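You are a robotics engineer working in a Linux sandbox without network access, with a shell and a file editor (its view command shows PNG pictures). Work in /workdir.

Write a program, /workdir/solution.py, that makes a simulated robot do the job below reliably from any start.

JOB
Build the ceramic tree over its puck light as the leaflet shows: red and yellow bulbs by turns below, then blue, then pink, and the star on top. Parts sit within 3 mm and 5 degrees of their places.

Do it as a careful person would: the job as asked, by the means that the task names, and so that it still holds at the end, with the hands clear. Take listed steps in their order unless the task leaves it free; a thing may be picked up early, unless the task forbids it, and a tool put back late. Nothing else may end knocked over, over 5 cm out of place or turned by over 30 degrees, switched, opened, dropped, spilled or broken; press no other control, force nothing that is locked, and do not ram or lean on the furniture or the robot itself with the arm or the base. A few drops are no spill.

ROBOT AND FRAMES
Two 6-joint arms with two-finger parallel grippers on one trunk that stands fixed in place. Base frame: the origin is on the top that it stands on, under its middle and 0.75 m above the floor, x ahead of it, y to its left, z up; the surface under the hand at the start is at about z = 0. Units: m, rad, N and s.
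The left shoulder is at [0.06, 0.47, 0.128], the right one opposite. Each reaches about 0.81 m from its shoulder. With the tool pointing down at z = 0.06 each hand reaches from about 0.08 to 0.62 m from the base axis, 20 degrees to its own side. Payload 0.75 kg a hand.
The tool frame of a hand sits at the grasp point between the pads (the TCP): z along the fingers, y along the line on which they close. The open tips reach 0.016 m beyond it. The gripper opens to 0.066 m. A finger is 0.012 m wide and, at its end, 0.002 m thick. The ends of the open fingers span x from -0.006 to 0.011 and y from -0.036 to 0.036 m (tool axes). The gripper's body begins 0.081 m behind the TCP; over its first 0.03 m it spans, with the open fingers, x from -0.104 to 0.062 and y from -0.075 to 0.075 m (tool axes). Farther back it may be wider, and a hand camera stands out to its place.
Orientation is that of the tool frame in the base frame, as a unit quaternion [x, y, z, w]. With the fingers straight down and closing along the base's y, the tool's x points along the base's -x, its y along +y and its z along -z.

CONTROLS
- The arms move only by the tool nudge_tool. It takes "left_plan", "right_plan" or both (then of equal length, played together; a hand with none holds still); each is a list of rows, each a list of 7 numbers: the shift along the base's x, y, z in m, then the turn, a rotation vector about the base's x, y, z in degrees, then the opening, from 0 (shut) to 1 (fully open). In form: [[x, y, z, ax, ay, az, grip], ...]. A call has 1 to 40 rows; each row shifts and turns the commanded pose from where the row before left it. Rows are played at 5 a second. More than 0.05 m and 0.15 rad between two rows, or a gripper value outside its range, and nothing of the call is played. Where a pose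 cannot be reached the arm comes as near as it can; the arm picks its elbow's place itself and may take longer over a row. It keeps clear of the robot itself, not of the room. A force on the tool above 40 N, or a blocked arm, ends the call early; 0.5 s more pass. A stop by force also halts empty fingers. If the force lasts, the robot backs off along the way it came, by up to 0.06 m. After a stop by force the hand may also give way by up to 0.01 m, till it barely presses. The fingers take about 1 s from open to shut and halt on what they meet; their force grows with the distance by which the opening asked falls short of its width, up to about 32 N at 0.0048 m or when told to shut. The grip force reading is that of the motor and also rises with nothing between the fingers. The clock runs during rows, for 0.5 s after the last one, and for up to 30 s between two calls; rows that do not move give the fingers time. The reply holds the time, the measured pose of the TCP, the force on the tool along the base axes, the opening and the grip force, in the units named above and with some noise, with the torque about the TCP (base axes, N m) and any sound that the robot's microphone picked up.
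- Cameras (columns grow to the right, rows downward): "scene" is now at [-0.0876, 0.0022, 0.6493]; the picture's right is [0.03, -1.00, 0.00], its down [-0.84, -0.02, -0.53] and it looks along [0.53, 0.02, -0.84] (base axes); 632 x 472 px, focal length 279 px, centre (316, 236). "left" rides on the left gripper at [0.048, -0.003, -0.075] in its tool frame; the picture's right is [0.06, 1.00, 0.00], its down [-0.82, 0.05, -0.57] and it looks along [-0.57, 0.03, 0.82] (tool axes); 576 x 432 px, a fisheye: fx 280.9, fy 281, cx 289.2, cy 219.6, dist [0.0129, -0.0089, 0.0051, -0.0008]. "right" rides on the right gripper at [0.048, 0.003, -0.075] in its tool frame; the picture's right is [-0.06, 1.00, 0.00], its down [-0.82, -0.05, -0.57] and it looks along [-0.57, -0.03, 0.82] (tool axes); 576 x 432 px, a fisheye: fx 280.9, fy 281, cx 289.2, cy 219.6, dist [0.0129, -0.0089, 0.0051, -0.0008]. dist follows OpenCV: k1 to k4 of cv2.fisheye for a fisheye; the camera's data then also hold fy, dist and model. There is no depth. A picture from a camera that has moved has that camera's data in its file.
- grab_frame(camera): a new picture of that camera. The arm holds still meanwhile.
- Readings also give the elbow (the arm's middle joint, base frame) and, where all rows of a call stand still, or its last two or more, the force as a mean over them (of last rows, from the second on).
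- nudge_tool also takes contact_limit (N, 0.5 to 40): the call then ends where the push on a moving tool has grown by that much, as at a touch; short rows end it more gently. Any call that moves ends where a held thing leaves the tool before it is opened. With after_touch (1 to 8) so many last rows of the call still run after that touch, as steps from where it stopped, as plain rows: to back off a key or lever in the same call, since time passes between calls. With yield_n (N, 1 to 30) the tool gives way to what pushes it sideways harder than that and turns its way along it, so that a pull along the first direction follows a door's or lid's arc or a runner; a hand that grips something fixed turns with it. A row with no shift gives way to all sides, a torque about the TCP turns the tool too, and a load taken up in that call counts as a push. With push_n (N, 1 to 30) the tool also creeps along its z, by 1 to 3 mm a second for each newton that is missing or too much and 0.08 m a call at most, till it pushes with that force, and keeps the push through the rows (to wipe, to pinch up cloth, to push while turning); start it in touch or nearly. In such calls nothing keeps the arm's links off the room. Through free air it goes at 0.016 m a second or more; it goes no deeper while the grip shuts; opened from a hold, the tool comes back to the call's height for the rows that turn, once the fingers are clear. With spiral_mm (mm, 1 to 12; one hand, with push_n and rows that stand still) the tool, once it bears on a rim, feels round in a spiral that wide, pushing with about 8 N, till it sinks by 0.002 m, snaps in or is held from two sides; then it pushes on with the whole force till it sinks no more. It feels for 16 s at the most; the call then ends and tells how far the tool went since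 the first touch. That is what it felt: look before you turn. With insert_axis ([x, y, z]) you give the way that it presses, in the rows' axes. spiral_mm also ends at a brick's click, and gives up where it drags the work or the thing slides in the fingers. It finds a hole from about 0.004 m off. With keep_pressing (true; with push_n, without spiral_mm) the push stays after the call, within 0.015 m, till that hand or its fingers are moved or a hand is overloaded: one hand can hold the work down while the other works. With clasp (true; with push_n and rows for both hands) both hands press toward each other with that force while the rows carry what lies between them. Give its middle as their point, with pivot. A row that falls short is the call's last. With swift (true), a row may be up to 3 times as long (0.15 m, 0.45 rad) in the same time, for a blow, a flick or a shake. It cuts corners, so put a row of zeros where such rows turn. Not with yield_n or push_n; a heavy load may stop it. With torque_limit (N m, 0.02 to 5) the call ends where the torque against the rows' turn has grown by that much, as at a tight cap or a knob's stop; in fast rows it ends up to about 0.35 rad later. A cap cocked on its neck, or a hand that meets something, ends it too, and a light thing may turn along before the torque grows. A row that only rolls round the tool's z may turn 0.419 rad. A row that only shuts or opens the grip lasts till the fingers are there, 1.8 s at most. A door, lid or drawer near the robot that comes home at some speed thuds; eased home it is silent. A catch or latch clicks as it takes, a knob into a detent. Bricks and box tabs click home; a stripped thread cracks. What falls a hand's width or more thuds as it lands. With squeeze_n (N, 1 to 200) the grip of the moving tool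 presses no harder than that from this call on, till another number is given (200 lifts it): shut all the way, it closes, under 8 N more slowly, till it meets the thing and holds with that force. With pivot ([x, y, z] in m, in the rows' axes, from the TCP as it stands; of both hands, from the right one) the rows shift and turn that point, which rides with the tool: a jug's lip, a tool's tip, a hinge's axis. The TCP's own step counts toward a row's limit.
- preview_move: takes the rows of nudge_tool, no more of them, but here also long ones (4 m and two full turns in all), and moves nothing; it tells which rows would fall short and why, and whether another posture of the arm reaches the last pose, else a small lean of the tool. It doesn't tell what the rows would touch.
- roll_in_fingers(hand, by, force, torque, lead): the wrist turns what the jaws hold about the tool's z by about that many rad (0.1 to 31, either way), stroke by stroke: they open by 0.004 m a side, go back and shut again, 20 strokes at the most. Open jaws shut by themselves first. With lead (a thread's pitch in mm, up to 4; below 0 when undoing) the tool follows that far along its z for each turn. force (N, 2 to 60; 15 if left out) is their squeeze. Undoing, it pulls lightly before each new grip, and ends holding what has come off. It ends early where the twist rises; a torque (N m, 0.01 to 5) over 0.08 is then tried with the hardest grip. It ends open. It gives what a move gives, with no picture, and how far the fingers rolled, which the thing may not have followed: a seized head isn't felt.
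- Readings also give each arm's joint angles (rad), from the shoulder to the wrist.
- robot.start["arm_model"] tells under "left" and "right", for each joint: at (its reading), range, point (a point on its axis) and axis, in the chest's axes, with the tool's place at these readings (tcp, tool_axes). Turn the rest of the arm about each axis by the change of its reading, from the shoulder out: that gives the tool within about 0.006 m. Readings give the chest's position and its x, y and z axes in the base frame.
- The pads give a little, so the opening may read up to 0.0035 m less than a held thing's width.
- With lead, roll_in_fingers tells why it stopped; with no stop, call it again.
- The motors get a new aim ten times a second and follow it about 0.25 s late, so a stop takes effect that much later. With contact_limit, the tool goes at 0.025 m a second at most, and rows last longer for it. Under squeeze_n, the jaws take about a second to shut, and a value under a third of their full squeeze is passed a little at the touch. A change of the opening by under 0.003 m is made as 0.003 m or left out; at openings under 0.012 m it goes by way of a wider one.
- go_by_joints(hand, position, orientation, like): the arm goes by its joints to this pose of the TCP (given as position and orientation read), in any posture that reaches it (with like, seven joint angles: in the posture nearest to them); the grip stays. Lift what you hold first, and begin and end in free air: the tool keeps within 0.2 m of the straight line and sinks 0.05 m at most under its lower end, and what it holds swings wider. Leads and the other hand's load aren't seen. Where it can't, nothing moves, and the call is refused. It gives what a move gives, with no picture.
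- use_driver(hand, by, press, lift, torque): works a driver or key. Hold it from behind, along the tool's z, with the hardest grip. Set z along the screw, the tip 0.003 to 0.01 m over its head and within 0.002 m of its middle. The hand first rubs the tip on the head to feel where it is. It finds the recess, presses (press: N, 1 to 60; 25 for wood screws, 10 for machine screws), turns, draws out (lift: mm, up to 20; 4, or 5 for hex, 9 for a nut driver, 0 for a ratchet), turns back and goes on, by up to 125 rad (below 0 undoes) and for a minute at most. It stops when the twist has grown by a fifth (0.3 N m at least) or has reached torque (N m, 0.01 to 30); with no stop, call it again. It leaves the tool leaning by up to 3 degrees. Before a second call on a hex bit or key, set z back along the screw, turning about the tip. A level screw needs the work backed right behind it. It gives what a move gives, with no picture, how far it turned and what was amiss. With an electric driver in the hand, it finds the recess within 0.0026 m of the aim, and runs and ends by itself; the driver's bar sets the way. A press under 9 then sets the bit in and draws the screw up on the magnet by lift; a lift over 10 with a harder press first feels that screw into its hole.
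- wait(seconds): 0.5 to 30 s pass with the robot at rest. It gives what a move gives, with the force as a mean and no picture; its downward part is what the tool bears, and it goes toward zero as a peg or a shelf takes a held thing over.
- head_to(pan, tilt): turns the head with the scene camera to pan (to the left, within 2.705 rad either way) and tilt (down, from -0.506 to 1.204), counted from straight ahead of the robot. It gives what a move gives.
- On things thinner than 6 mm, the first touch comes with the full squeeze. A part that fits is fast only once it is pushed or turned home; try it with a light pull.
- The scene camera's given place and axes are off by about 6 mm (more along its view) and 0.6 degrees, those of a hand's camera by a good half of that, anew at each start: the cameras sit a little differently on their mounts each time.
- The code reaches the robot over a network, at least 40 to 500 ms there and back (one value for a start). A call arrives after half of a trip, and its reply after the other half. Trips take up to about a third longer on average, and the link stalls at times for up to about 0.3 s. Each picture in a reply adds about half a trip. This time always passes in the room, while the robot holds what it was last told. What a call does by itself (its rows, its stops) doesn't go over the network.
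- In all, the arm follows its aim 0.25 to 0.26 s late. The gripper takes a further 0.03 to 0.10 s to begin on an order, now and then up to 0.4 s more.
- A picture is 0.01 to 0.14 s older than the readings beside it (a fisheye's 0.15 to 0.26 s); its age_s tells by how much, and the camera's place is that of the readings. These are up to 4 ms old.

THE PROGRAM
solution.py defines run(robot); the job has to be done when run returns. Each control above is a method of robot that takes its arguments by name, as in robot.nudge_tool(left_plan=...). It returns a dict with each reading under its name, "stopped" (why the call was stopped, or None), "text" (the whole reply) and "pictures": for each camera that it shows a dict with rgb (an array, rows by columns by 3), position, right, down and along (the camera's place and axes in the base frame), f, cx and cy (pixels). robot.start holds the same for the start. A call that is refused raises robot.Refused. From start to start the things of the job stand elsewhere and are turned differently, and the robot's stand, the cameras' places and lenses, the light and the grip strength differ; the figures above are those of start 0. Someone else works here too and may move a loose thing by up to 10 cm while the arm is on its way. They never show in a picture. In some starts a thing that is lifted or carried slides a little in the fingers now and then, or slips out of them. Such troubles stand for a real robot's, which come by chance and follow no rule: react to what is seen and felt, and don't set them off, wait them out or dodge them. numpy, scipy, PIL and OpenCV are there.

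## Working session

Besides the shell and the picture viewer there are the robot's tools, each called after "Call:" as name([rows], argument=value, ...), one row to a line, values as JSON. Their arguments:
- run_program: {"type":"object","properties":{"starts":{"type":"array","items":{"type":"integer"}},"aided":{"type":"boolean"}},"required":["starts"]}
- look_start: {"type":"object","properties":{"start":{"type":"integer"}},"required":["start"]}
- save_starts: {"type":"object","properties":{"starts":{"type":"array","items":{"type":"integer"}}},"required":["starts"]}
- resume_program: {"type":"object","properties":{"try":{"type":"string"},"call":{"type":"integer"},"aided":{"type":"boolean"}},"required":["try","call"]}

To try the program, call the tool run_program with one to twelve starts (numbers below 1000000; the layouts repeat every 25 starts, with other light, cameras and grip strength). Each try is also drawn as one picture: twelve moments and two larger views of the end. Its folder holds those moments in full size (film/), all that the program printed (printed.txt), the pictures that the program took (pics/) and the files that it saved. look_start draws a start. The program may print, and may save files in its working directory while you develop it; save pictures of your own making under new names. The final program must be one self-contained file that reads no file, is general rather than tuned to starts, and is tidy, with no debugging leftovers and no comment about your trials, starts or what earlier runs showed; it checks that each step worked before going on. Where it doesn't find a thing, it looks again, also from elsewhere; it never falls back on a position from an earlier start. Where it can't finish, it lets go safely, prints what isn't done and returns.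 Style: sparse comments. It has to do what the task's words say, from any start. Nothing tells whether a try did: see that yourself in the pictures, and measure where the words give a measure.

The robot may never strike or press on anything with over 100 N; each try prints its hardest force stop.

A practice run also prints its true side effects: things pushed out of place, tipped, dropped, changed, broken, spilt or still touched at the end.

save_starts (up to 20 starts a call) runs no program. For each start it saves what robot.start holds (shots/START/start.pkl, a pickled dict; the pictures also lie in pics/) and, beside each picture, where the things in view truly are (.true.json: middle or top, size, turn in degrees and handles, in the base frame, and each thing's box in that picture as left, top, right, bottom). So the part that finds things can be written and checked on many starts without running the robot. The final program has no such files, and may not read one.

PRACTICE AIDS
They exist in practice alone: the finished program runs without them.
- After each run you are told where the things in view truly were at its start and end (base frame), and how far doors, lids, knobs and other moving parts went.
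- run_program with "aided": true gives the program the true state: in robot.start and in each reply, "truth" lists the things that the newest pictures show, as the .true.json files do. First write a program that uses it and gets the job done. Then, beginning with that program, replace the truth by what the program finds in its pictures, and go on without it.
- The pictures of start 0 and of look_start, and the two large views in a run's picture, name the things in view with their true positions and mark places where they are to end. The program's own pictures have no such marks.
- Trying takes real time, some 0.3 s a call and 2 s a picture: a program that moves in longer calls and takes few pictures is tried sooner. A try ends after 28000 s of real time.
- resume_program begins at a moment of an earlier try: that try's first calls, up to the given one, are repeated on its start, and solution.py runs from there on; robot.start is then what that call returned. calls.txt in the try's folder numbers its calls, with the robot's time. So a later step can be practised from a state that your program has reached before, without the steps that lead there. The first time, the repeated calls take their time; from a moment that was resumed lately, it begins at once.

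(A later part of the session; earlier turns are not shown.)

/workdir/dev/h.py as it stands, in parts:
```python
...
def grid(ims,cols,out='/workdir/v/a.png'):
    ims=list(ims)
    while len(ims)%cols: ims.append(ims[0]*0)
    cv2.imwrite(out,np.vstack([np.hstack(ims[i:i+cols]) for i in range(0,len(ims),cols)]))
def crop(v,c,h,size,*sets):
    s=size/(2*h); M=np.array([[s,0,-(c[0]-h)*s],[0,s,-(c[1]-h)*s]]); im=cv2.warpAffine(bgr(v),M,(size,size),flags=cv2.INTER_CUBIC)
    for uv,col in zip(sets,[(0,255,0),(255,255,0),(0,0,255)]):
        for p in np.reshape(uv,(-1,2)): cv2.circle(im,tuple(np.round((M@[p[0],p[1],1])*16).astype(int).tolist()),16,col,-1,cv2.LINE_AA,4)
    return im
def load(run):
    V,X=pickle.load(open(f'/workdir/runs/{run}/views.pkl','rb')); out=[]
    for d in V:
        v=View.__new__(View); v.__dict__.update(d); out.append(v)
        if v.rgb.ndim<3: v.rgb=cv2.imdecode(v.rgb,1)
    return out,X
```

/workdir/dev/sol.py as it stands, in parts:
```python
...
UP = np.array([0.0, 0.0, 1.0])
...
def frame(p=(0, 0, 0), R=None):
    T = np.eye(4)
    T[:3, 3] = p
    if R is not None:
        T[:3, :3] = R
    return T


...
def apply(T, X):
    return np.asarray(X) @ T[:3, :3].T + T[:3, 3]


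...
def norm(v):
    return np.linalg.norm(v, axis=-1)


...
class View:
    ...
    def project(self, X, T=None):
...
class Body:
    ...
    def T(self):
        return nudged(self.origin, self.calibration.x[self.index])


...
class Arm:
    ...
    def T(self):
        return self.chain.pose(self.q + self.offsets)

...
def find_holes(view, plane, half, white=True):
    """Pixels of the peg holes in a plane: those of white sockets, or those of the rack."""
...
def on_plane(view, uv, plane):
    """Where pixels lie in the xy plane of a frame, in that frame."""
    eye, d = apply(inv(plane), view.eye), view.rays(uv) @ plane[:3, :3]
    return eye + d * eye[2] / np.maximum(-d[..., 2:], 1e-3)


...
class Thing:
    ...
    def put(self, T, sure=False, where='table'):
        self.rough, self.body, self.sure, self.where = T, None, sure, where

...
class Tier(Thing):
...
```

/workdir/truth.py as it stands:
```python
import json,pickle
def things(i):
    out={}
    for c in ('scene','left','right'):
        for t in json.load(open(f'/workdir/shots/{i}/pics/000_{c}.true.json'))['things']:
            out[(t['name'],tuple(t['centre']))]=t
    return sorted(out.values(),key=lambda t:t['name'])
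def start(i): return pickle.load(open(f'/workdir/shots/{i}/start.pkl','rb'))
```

View /workdir/runs/020_start3/film.png

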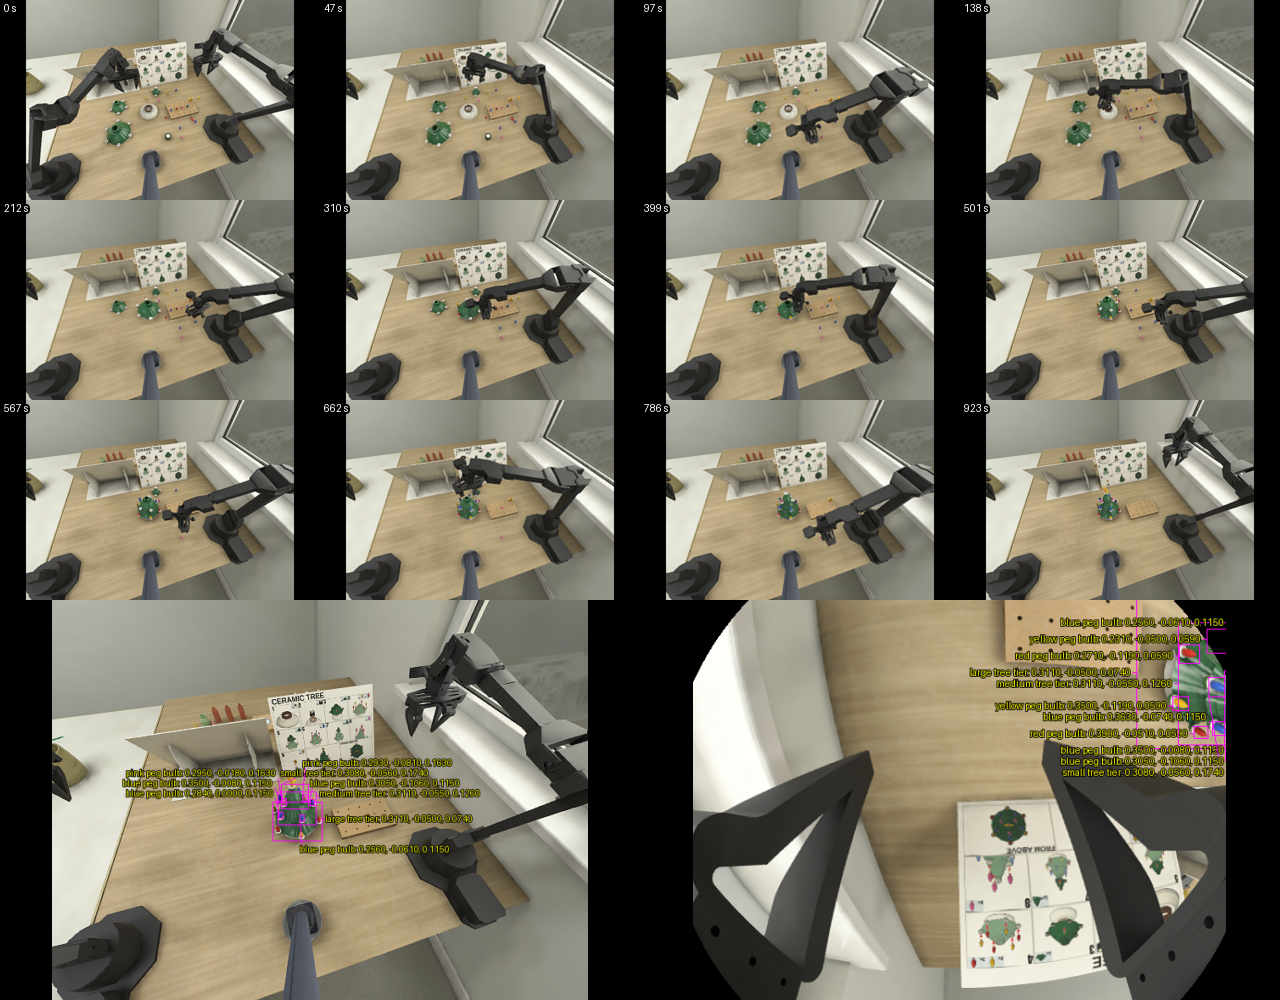

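```bash
cd /workdir; cat src/d_holes.py; cat dev/h.py; cat vv.py 2>/dev/null || cat dev/vv.py
```

```text
# ---------------------------------------------------------------- holes

def ring_samples(image, radius, n=12):
    pad = int(radius) + 1
    padded, (h, w) = np.pad(image, pad, mode='edge'), image.shape
    steps = np.round(circle(radius, 0, n)[:, :2]).astype(int) + pad
    return np.stack([padded[i:i + h, j:j + w] for i, j in steps])


def peaks(score, least, size):
    found = np.argwhere((score == ndimage.maximum_filter(score, size)) & (score > least))
    return found[np.argsort(-score[tuple(found.T)])]


def find_holes(view, plane, half, white=True):
    """Pixels of the peg holes in a plane: those of white sockets, or those of the rack."""
    if white:
        bright = view.colours.min(2)
        dark = np.where(sum(view.masks.values()), np.float32(255), bright)
    else:
        bright, dark = view.colours[..., 0], view.colours.max(2)
    flat, seen, X = view.flatten(np.dstack([dark, bright]), plane, half, MM)
    flat = cv2.GaussianBlur(flat, (0, 0), 0.8)
    rim = ring_samples(flat[..., 1] * seen, 5.6).min(0)
    found = []
    for i, j in peaks((rim - 1.3 * flat[..., 0]) * (rim > 120), 12, 9)[:20]:
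        T = shifted(plane, plane[:3, :3] @ X[i, j])
        for _ in range(3):
            patch, _, Y = view.flatten(dark, T, 5 * MM, 0.25 * MM)
            r = norm(Y)
            low, high = patch[r < 2 * MM].min(), np.median(patch[r > 4.5 * MM])
            weight = np.clip((0.62 * high + 0.38 * low - patch) / (0.35 * max(high - low, 1)), 0, 1) * (r < 4.3 * MM)
            if weight.sum() < 20:
                break
            T = shifted(T, plane[:3, :3] @ np.average(Y, (0, 1), weight[..., None] + 0 * Y))
        else:
            uv = view.project(T[:3, 3])
            if all(norm(uv - other) > 3 for other in found):
                found.append(uv)
    return np.array(found).reshape(-1, 2)


def on_plane(view, uv, plane):
    """Where pixels lie in the xy plane of a frame, in that frame."""
    eye, d = apply(inv(plane), view.eye), view.rays(uv) @ plane[:3, :3]
    return eye + d * eye[2] / np.maximum(-d[..., 2:], 1e-3)


def match_holes(view, holes, guess, reach, turn, tolerance, white=True):
    """Finds a pattern of holes near a guessed pose: its pose, which holes are seen, and their pixels."""
    plane = guess @ frame(holes[0, 2] * UP)
    uv = find_holes(view, plane, norm(holes[:, :2]).max() + reach + 0.012, white)
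    if not len(uv):
        return guess, np.zeros(0, int), uv
    eye, flat = apply(inv(plane), view.eye), np.array([1, 1j, 0])
    seen, model = on_plane(view, uv, plane) @ flat, holes @ flat
    scale = eye[2] / (eye[2] - holes[:, 2] + holes[0, 2])
    level = model[holes[:, 2] == holes[0, 2]]
    a, b, m, n = np.meshgrid(seen, seen, level, level)
    alike = (np.abs(np.abs(b - a) - np.abs(n - m)) < tolerance) & (a != b) & (m != n)
    a, b, m, n = a[alike], b[alike], m[alike], n[alike]
    angle = np.r_[0, np.angle((b - a) / (n - m))]
    shift = np.r_[0, (a + b) / 2 - np.exp(1j * angle[1:]) * (m + n) / 2]
    near = (np.abs(angle) <= turn) & (np.abs(shift) < reach)
    angle, shift = angle[near], shift[near]
    expected = eye @ flat + (shift[:, None] + np.exp(1j * angle)[:, None] * model - eye @ flat) * scale
    distance = np.abs(expected[..., None] - seen) / tolerance
    score = np.where(distance.min(2) < 1, 1 - 0.4 * distance.min(2), 0).sum(1) - 0.5 * np.abs(shift) / reach
    k = score.argmax()
    which = np.flatnonzero(distance[k].min(1) < 1)
    return guess @ upright([shift[k].real, shift[k].imag, 0], angle[k]), which, uv[distance[k].argmin(1)[which]]


# ---------------------------------------------------------------- outlines

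def lathe(profile, n=24):
    """Points on a solid of revolution, from (radius, height) pairs in mm."""
    return np.vstack([circle(r * MM, z * MM, n) for r, z in profile])


def silhouette(view, T, parts, spacing=2.0):
    """Points of a solid's outline, in its own frame, and their normals in the picture. Each part is convex."""
    pixels = [view.project(apply(T, part)).astype(np.float32) for part in parts]
    hulls = [cv2.convexHull(uv, returnPoints=False).ravel() for uv in pixels]
    points, normals = [], []
    for k, (part, uv, hull) in enumerate(zip(parts, pixels, hulls)):
        loop = np.r_[hull, hull[0]]
        length = np.r_[0, np.cumsum(norm(np.diff(uv[loop], axis=0)))]
        t = np.linspace(0, length[-1], int(np.clip(length[-1] / spacing, 12, 90)), endpoint=False)
        X = np.stack([np.interp(t, length, part[loop, i]) for i in range(3)], 1)
        at = view.project(apply(T, X))
        along = unit(np.roll(at, -1, 0) - np.roll(at, 1, 0))
        free = np.ones(len(X), bool)
        for j in range(len(parts)):
            if j != k:
                free &= np.array([cv2.pointPolygonTest(pixels[j][hulls[j]], p, True) < -1.5 for p in at.tolist()])
        points.append(X[free])
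        normals.append(np.c_[along[free, 1], -along[free, 0]])
    return np.vstack(points), np.vstack(normals)


def fit_solid(view, image, parts, start, freedom, reaches, least):
    """Fits a solid's outline to edges that rise outward. Rows of freedom are its likely shifts and turns.

    Returns the pose and the share of the outline that was found.
    """
    x, T, share = np.zeros(len(freedom)), start, 0.0
    for reach in reaches:
        points, normals = silhouette(view, T, parts)
        seen = view.inside(view.project(apply(T, points)))
        if seen.mean() < 0.5:
            return T, 0.0
        points, normals = points[seen], normals[seen]

        def outline(y):
            return view.project(apply(nudged(start, y[:-1] @ freedom), points)) + y[-1] * normals, normals

        y, _, share = fit_outline(image, outline, np.r_[x, 0], np.r_[np.ones(len(x)), 0.3], [reach], least,
                                  np.zeros(len(x) + 1))
        x, T = y[:-1], nudged(start, y[:-1] @ freedom)
    return T, share


def fit_points(view, X, uv, T, freedom):
    """The pose near T that puts points of a thing on their pixels, and the worst miss."""
    def miss(x):
        return (view.project(apply(nudged(T, x @ freedom), X)) - uv).ravel() / 0.4

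    x = np.zeros(len(freedom))
    for _ in range(4):
        r = miss(x)
        J = derivative(miss, x, r)
        x = x - np.linalg.solve(J.T @ J + np.eye(len(x)), J.T @ r + x)
    return nudged(T, x @ freedom), 0.4 * np.abs(miss(x)).max()


def stencil(view, T, parts, shape, corner=(0, 0)):
    canvas = np.zeros(shape, np.uint8)
    for part in parts:
        hull = cv2.convexHull(np.round((view.project(apply(T, part)) - corner) * 8).astype(np.int32))
        cv2.fillConvexPoly(canvas, hull, 1, shift=3)
    return canvas


def match_solid(view, mask, parts, T, reach, across=UP):
    """Shifts a solid across an axis, by up to reach, until it best covers a patch of the mask. Gives score and pose."""
    X = apply(T, np.vstack(parts))
    centre, uv = X.mean(0), view.project(X)
    if not view.inside(view.project(centre)):
        return 0.0, T
    corner = np.floor(uv.min(0)) - 5
    size = (np.ceil(uv.max(0)) + 6 - corner).astype(int)
    inside = stencil(view, T, parts, size[::-1], corner)
    band = cv2.dilate(inside, np.ones((7, 7))) - cv2.dilate(inside, np.ones((3, 3)))
    kernel = (inside / inside.sum() - 0.8 * band / band.sum()).astype(np.float32)
    pixels = int(reach * view.focal[0] / norm(centre - view.eye)) + 1
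    window = cv2.warpAffine(mask.astype(np.float32), np.c_[np.eye(2), pixels - corner], tuple((size + 2 * pixels).tolist()))
    _, score, _, at = cv2.minMaxLoc(cv2.matchTemplate(window, kernel, cv2.TM_CCORR))
    ray = view.rays(view.project(centre) + at - pixels)
    return score, shifted(T, view.eye + ray * ((centre - view.eye) @ across) / (ray @ across) - centre)


def freedoms(shifts, turns=(0, 0, 0), R=np.eye(3), lever=np.zeros(3)):
    """Likely shifts (mm) along and turns (degrees) about the columns of R; lever leads from the pivot to the origin."""
    rows = np.r_[np.array(shifts) * MM, np.array(turns) * DEG][:, None] * np.kron(np.eye(2), R.T)
    rows[:, :3] += np.cross(rows[:, 3:], lever)
    return rows[norm(rows) > 0]
import sys,pickle,time; sys.path[:0]=['/workdir','/workdir/dev']
from sol import *
import sol
from truth import *
np.set_printoptions(precision=3,suppress=True,linewidth=170)
class Fake:
    def __init__(s,start): s.start=start
def mkview(arm,e):
    arm.read(e['r']); v=View(e['pic'],arm.T@arm.mount); v.q,v.arm,v.tool,v.width=arm.q,arm,arm.T,arm.width; return v
def repose(v):
    a=v.arm; v.tool=a.chain.pose(v.q+a.offsets); v.T=v.tool@a.mount; return v
def bgr(v): return np.ascontiguousarray(np.clip(v.colours,0,255).astype('u1')[...,::-1])
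def grid(ims,cols,out='/workdir/v/a.png'):
    ims=list(ims)
    while len(ims)%cols: ims.append(ims[0]*0)
    cv2.imwrite(out,np.vstack([np.hstack(ims[i:i+cols]) for i in range(0,len(ims),cols)]))
def crop(v,c,h,size,*sets):
    s=size/(2*h); M=np.array([[s,0,-(c[0]-h)*s],[0,s,-(c[1]-h)*s]]); im=cv2.warpAffine(bgr(v),M,(size,size),flags=cv2.INTER_CUBIC)
    for uv,col in zip(sets,[(0,255,0),(255,255,0),(0,0,255)]):
        for p in np.reshape(uv,(-1,2)): cv2.circle(im,tuple(np.round((M@[p[0],p[1],1])*16).astype(int).tolist()),16,col,-1,cv2.LINE_AA,4)
    return im
def load(run):
    V,X=pickle.load(open(f'/workdir/runs/{run}/views.pkl','rb')); out=[]
    for d in V:
        v=View.__new__(View); v.__dict__.update(d); out.append(v)
        if v.rgb.ndim<3: v.rgb=cv2.imdecode(v.rgb,1)
    return out,X
import sys
from h import *
V,X=load(sys.argv[1]); ims=[]
for a in sys.argv[2:]:
    v=V[int(a)]; im=bgr(v); cv2.putText(im,a,(5,25),0,0.8,(0,0,255),2); ims.append(im)
grid(ims,min(3,len(ims)) if len(ims)!=4 else 2)
```

```bash
cd /workdir; cat src/e_scene.py
```

```text
# ---------------------------------------------------------------- colours and the overview

# For each colour: its direction in chroma, and channel weights that make it stand out from all else.
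HUES = {'red': (-8 * DEG, [1.0, -1.3, -0.3]), 'pink': (39 * DEG, [1.0, -2.3, 1.0]),
        'blue': (115 * DEG, [-0.6, -0.6, 1.0]), 'yellow': (-83 * DEG, [0.5, 0.5, -1.6])}


def classes(view):
    colours = cv2.GaussianBlur(view.colours, (0, 0), 0.6)
    a, b = chroma(colours)
    light = colours.max(2)
    return {'green': (a < -0.3) & (b < 0.45) & (light > 25),
            'white': (np.hypot(a + 0.12, b - 0.22) < 0.14) & (light > 115),
            'wood': (np.abs(a) < 0.05) & (np.abs(b + 0.02) < 0.13) & (light > 90),
            'rack': (a > 0.035) & (a < 0.2) & (np.abs(b + 0.08) < 0.14) & (light > 90),
            'brown': (a > -0.02) & (a < 0.6) & (np.abs(b) < 0.4) & (colours[..., 1] < 140),
            'dark': light < 110, 'bright': colours.min(2) > 150}


def colour_masks(colours):
    a, b = chroma(cv2.GaussianBlur(colours, (0, 0), 0.6))
    hue, strength, light = np.arctan2(b, a), np.hypot(a, b), colours.max(2)
    limits = {'red': (0.55, 85), 'pink': (0.4, 85), 'blue': (0.58, 70), 'yellow': (0.45, 85)}
    return {colour: (np.abs(wrap(hue - HUES[colour][0])) < 23 * DEG) & (strength > least) & (light > darkest)
            for colour, (least, darkest) in limits.items()}


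def blobs(mask, least):
    """The pixels of each patch in a mask."""
    labels, _ = ndimage.label(mask, np.ones((3, 3)))
    patches = [np.argwhere(labels[box] == k + 1)[:, ::-1] + [box[1].start, box[0].start]
               for k, box in enumerate(ndimage.find_objects(labels))]
    return [patch for patch in patches if len(patch) >= least]


def search(view, maps, probes, yaws=(0.0,), avoid=(), near=None, step=0.008):
    """The pose on the table at which probes (points, class, weight) score best, and that score."""
    def scores(places, yaw):
        total = np.zeros(len(places))
        for points, name, weight in probes:
            uv = np.round(view.project(places[:, None] + points @ rot([0, 0, yaw]).T)).astype(int)
            at = np.clip(uv, 0, np.array(maps[name].shape[::-1]) - 1)
            total += weight * (maps[name][at[..., 1], at[..., 0]] & view.inside(uv)).mean(1)
        return total

    def best(places, yaws):
        table = np.array([scores(places, yaw) for yaw in yaws])
        weights = np.clip(table - table.max() + 0.02, 0, None)
        k = np.unravel_index(table.argmax(), table.shape)
        weights *= norm(places - places[k[1]]) < step
        return np.average(places, 0, weights.sum(0)), yaws[k[0]], table.max()

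    if near is None:
        places = np.mgrid[-0.1:0.58:step, -0.58:0.55:step, 0:1].reshape(3, -1).T
    else:
        places = near + np.mgrid[-15:16, -15:16, 0:1].reshape(3, -1).T * step
    for centre, radius in avoid:
        places = places[norm((places - centre)[:, :2]) > radius]
    place, yaw, _ = best(places, yaws)
    fine = place + np.mgrid[-8:9, -8:9, 0:1].reshape(3, -1).T * step / 6
    place, yaw, score = best(fine, yaw + np.arange(-9, 10, 1.5) * DEG if len(yaws) > 1 else yaws)
    return upright(place, yaw), score


def rectangle(half, z):
    t = np.linspace(-1, 1, 9)
    x, y = np.r_[t, t, 0 * t + 1, 0 * t - 1], np.r_[0 * t + 1, 0 * t - 1, t, t]
    return np.c_[x * half[0], y * half[1], 0 * x + z]


def spot_tier(view, maps, tier, avoid):
    r = tier.radius / MM
    inside = lathe([(r - 7, 5), (r - 12, 8), (0.5 * r, 30)], 12)
    outside = lathe([(r + 11, 3)], 16)
    T, score = search(view, maps, [(inside, 'green', 1), (outside, 'green', -1), (outside, 'wood', 0.2)], avoid=avoid)
    return T if score > 0.72 else None


def spot_base(view, maps):
    T, score = search(view, maps, [(lathe([(48, 30), (60, 12)], 12), 'white', 1), (lathe([(24, 51)], 12), 'brown', 1),
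                                   (lathe([(80, 5)], 12), 'white', -1)])
    return T if score > 0.9 else None


def spot_puck(view, maps):
    T, score = search(view, maps, [(lathe([(3, 33), (7, 33)], 5), 'bright', 1), (lathe([(16, 29)], 12), 'dark', 1),
                                   (lathe([(40, 0)], 8), 'dark', -0.5), (lathe([(17, 32)], 8), 'green', -1)], step=0.005)
    return T if score > 1.35 else None


def spot_rack(view, maps):
    half = RACK_HALF
    probes = [(rectangle(half + margin * MM, RACK_TOP), 'rack', weight)
              for margin, weight in ((-38, 0.4), (-14, 0.6), (-4, 0.6), (5, -0.4), (15, -0.4))]
    T, score = search(view, maps, probes, np.arange(-90, 90, 15) * DEG, step=0.018)
    return T if score > 0.6 else None


def spot_bulbs(view, maps, hidden):
    """Colour and rough place of every bulb-coloured patch on the table."""
    found = []
    for colour in HUES:
        for patch in blobs(view.masks[colour] & ~hidden, 3):
            place = view.on_level(patch.mean(0), 0.022)
            area = len(patch) * (norm(place - view.eye) / view.focal[0]) ** 2
            uv = np.round(view.project(place + lathe([(28, -22), (40, -22)], 8))).astype(int)
            if not (view.inside(uv).all() and -0.12 < place[0] < 0.6 and abs(place[1]) < 0.6 and 45e-6 < area < 1500e-6):
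                continue
            if (maps['wood'] | maps['rack'])[uv[:, 1], uv[:, 0]].mean() > 0.3:
                found.append((colour, place))
    return found


# ---------------------------------------------------------------- close measurements

def hue_edges(view, colour):
    return -view.colours @ np.float32(HUES[colour][1])


def measure_collar(view, T):
    a, b = chroma(cv2.GaussianBlur(view.colours, (0, 0), 1.0))
    ring = cv2.morphologyEx(((a > 0.1) & (view.colours[..., 1] < 150)).astype(np.uint8), cv2.MORPH_OPEN, np.ones((3, 3)))
    T, score = search(view, {'brown': ring, 'white': classes(view)['white']},
                      [(lathe([(24, 51), (26, 49)], 18), 'brown', 1), (lathe([(40, 35), (50, 30)], 18), 'white', 0.6)],
                      near=T[:3, 3], step=0.003)
    T, share = fit_solid(view, view.colours[..., 1:].sum(2), COLLAR, T, freedoms((4, 4, 0)), (7, 4, 3), 20)
    return T if score > 0.8 and share > 0.55 else None


def measure_rack(views, T):
    """The pose near T at which the most holes of the rack are seen, empty or with something in them."""
    T = max((match_holes(view, RACK_HOLES, T, 0.035, 15 * DEG, 0.006, False) for view in views), key=lambda m: len(m[1]))[0]
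    marks = [view.on_level(find_holes(view, T @ frame(RACK_TOP * UP), 0.15, False), RACK_TOP) for view in views]
    marks += [view.on_level(patch.mean(0), 0.03) for view in views for mask in view.masks.values() for patch in blobs(mask, 25)]
    marks = np.vstack(marks)[:, :2]

    def agreement(pose):
        misses = norm(apply(pose, RACK_HOLES)[:, None, :2] - marks).min(1, initial=1.0)
        return np.clip(2 - misses / 0.005, 0, 1).sum()

    return max((T @ frame(hole * [1, 1, 0]) for hole in RACK_HOLES), key=agreement)


def measure_turn(view, tier, bulbs):
    """How far a tier has turned on its seat, by its empty sockets or else by its bulbs."""
    plane, ring = tier.T @ frame(tier.sockets[0, 2] * UP), norm(tier.sockets[0, :2])

    def turns(marks):
        return [wrap(np.arctan2(p[1], p[0]), tier.symmetry) for p in marks if abs(norm(p[:2]) - ring) < 0.0025]

    found = turns(on_plane(view, find_holes(view, plane, ring + 0.012), plane))
    if not found:
        fits = [match_solid(view, view.masks[bulb.colour], bulb.parts, bulb.T, 0.014) for bulb in bulbs]
        found = turns(apply(inv(plane), T[:3, 3]) for score, T in fits if score > 0.6) + [0.0]
    return np.median(found)


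def measure_puck(view, T, reach, freedom, across=UP):
    maps = classes(view)
    score, T = match_solid(view, maps['bright'], Puck.lens, T, reach, across)
    rim = view.project(apply(T, lathe([(15.5, 29.7)], 12)))
    if score < 0.6 or sample(maps['dark'].astype(np.float32), rim).mean() < 0.5:
        return None
    T, share = fit_solid(view, -view.colours[..., 1], Puck.lens, T, freedom, (4, 3), 20)
    return T if share > 0.6 else None


def measure_coloured(view, thing, T, reach, freedom, across=UP):
    """Fits a bulb or the star near a pose. Gives the quality of the fit, from 0 to 1, and the pose."""
    mask = view.masks[thing.colour]
    score, T = match_solid(view, mask, thing.parts, T, reach, across)
    if score < 0.35:
        return 0.0, T
    T, share = fit_solid(view, hue_edges(view, thing.colour), thing.parts, T, freedom, (4, 3, 2), 12)
    return (match_solid(view, mask, thing.parts, T, 0.0)[0] + share) / 2, T


def creases(view, T):
    """Points on the star's corners that face the camera, and their normals in the picture."""
    facing = unit(STAR_CORNERS) @ unit(apply(inv(T), view.eye) - STAR_CENTRE) > 0.6
    points = (STAR_CORNERS[facing, None] + STAR_CENTRE + np.linspace(-2.5, 2.5, 10)[:, None] * [MM, 0, 0]).reshape(-1, 3)
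    along = unit(view.project(apply(T, points + [MM, 0, 0])) - view.project(apply(T, points)))
    return points, along[:, ::-1] * [1, -1]


def measure_shaded(view, thing, T):
    """Fits a bulb or the star between the fingers, where it is dark: by a change of colour with a plain ground beyond it."""
    light = np.log(view.colours + 40)
    image = 120 * (light - 0.6 * light.mean(2, keepdims=True))
    points, normals = silhouette(view, T, thing.parts)
    outer = np.ones(len(points))
    if isinstance(thing, Star):
        inner = creases(view, T)
        points, normals, outer = np.vstack([points, inner[0]]), np.vstack([normals, inner[1]]), np.r_[outer, 0 * inner[0][:, 0]]
    freedom = freedoms((1, 0, 1), (0, 1, 0), view.tool[:3, :3], T[:3, 3] - apply(view.tool, PAD))
    lever, best = points @ T[:3, :3].T, np.zeros(3)
    for steps in (np.mgrid[-7:7.1:0.5, -8.4:8.5:0.7, -12:12.1:1.5], np.mgrid[-1:1.1:0.2, -2:2.1:0.4, -3.5:3.6:0.5]):
        trials = best + steps.reshape(3, -1).T
        motion = trials @ freedom
        uv = view.project(T[:3, 3] + lever + motion[:, None, :3] + np.cross(motion[:, None, 3:], lever))
        a, b, c, d = (cv2.remap(image, (uv + k * normals).astype(np.float32), None, cv2.INTER_LINEAR) for k in (-1.1, 1.1, 2.3, 4.3))
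        score = (np.minimum(norm(a - b), 30) - 0.5 * outer * np.minimum(norm(c - d), 30)).sum(1)
        belief = score / 20 - 3 * np.log(1 + norm(trials / [1.2, 1.2, 1.5]) ** 2)
        best = np.average(trials, 0, np.exp(belief - belief.max()) * (norm((trials - trials[belief.argmax()]) / [1, 2, 4]) < 1))
    return nudged(T, best @ freedom)


def measure_loose(view, thing, pixel, rack):
    """The pose of a bulb or the star near a pixel: upright or on its side, on the table or on the rack. Or None."""
    trials = []
    for floor, foot in ((0.0, 0.0), (RACK_TOP, RACK_TOP - PEG)):
        if floor and not rack.covers(view.on_level(pixel, 0.025), 0.01):
            continue
        place = view.on_level(pixel, floor + thing.width / 2) - thing.width / 2 * UP
        poses = [thing.laid(place, yaw) for yaw in np.arange(30) * SPIN]
        if isinstance(thing, Bulb):
            poses.append(frame(view.on_level(pixel, foot + thing.centre) - thing.centre * UP))
        for T in poses:
            score, T = match_solid(view, view.masks[thing.colour], thing.parts, T, 0.012)
            if rack.covers(apply(T, thing.centre * UP)) == bool(floor):
                trials.append((score, T))
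    best = 0.6, None
    for lying in (False, True):
        score, T = max((t for t in trials if (t[1][2, 2] < 0.5) == lying), key=lambda t: t[0], default=(0, None))
        if score > 0.45:
            fit = measure_coloured(view, thing, T, 0.0, freedoms((4, 4, 0), (0, 0, 15 * lying)))
            best = max(best, fit, key=lambda t: t[0])
    return best[1]


def measure_star(view, star, seats):
    """The pose of the star, upright at one of the seats, or None."""
    mask = view.masks[star.colour]
    seats = [p for p in seats if sample(mask.astype(np.float32), view.project(p + lathe([(2, 28), (2, 36)], 3))).max() > 0.5]
    trials = [match_solid(view, mask, star.parts, upright(p, yaw), 0.003) for p in seats for yaw in np.arange(12) * 15 * DEG]
    score, T = max(trials, key=lambda t: t[0], default=(0, None))
    if score < 0.55:
        return None
    quality, T = measure_coloured(view, star, T, 0.0, freedoms((2, 2, 0), (0, 0, 10)))
    return T if quality > 0.6 else None
```

```bash
cd /workdir; grep -n -B3 -A3 "TURNED" runs/020_start8/log.txt | cut -c1-170 | head -60
```

```text
793-  seated ('blue bulb', 2, True)
794-   fit blue bulb 0.0 [-0.9 -2.3  0.   0.   0.   0. ]
795-  seated ('blue bulb', 4, None)
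796:  TURNED small tier -20.6
797-  seated ('pink bulb', 0, False)
798-   move travel r [303.2  -7.9 237.9] err [-0.3  0.2  1.6 -0.1  0.   0.2] w 66.0 F [-0.6 -0.5 -0.2] 858.7  
799- view 94 look_at/<genexpr> right 858.7
800:  TURNED small tier 22.4
801-   fit pink bulb 0.72 [ 0.1 -0.3  0.   0.   0.   0. ]
802-  seated ('pink bulb', 0, True)
803-   fit pink bulb 0.83 [-0.4  0.4  0.   0.   0.   0. ]
--
828-  seated ('blue bulb', 2, True)
829-   fit blue bulb 0.53 [-1.7  0.2  0.   0.   0.   0. ]
830-  seated ('blue bulb', 4, True)
831:  TURNED small tier 19.0
832-   fit pink bulb 0.0 [3.3 2.9 0.  0.  0.  0. ]
833-  seated ('pink bulb', 0, None)
834-  seated ('pink bulb', 2, False)
835-   move travel r [344.9 -30.5 242.7] err [ 1.6  1.   6.4  0.1 -0.3 -0.2] w 66.0 F [-2.2 -2.9 -2.1] 865.3  
836- view 96 look_at/<genexpr> right 865.3
837:  TURNED small tier -17.6
838-   fit pink bulb 0.73 [-0.3 -0.2  0.   0.   0.   0. ]
839-  seated ('pink bulb', 2, True)
840-   fit pink bulb 0.77 [-0.1  0.8  0.   0.   0.   0. ]
```

```bash
cd /workdir/dev; cat > t40.py <<'E'
from h import *
V,X=load('020_start8')
B=[t for t in X['things'] if t[0]=='small tier'][0]; T=B[3]
tier=Tier('small tier', ['pink'] * 3, 36.8, 11.7, 31, 13, 50, 9.4, 68); tier.put(T,True,'tree')
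ims=[]
for n in (93,94,95,96):
    v=V[n]
    plane, ring = tier.T @ frame(tier.sockets[0, 2] * UP), norm(tier.sockets[0, :2])
    uv=find_holes(v, plane, ring + 0.012)
    print(n,on_plane(v,uv,plane)*1000)
    ims.append(crop(v,v.project(T[:3,3]),110,600,uv,v.project(apply(T,tier.sockets))))
grid(ims,2)
E
python3 t40.py
```

```text
93 [[ 35.015 -15.407   0.   ]]
94 [[13.924 -3.7    0.   ]]
95 [[ -8.28  -37.717  -0.   ]]
96 [[ -3.709 -12.339   0.   ]]
```

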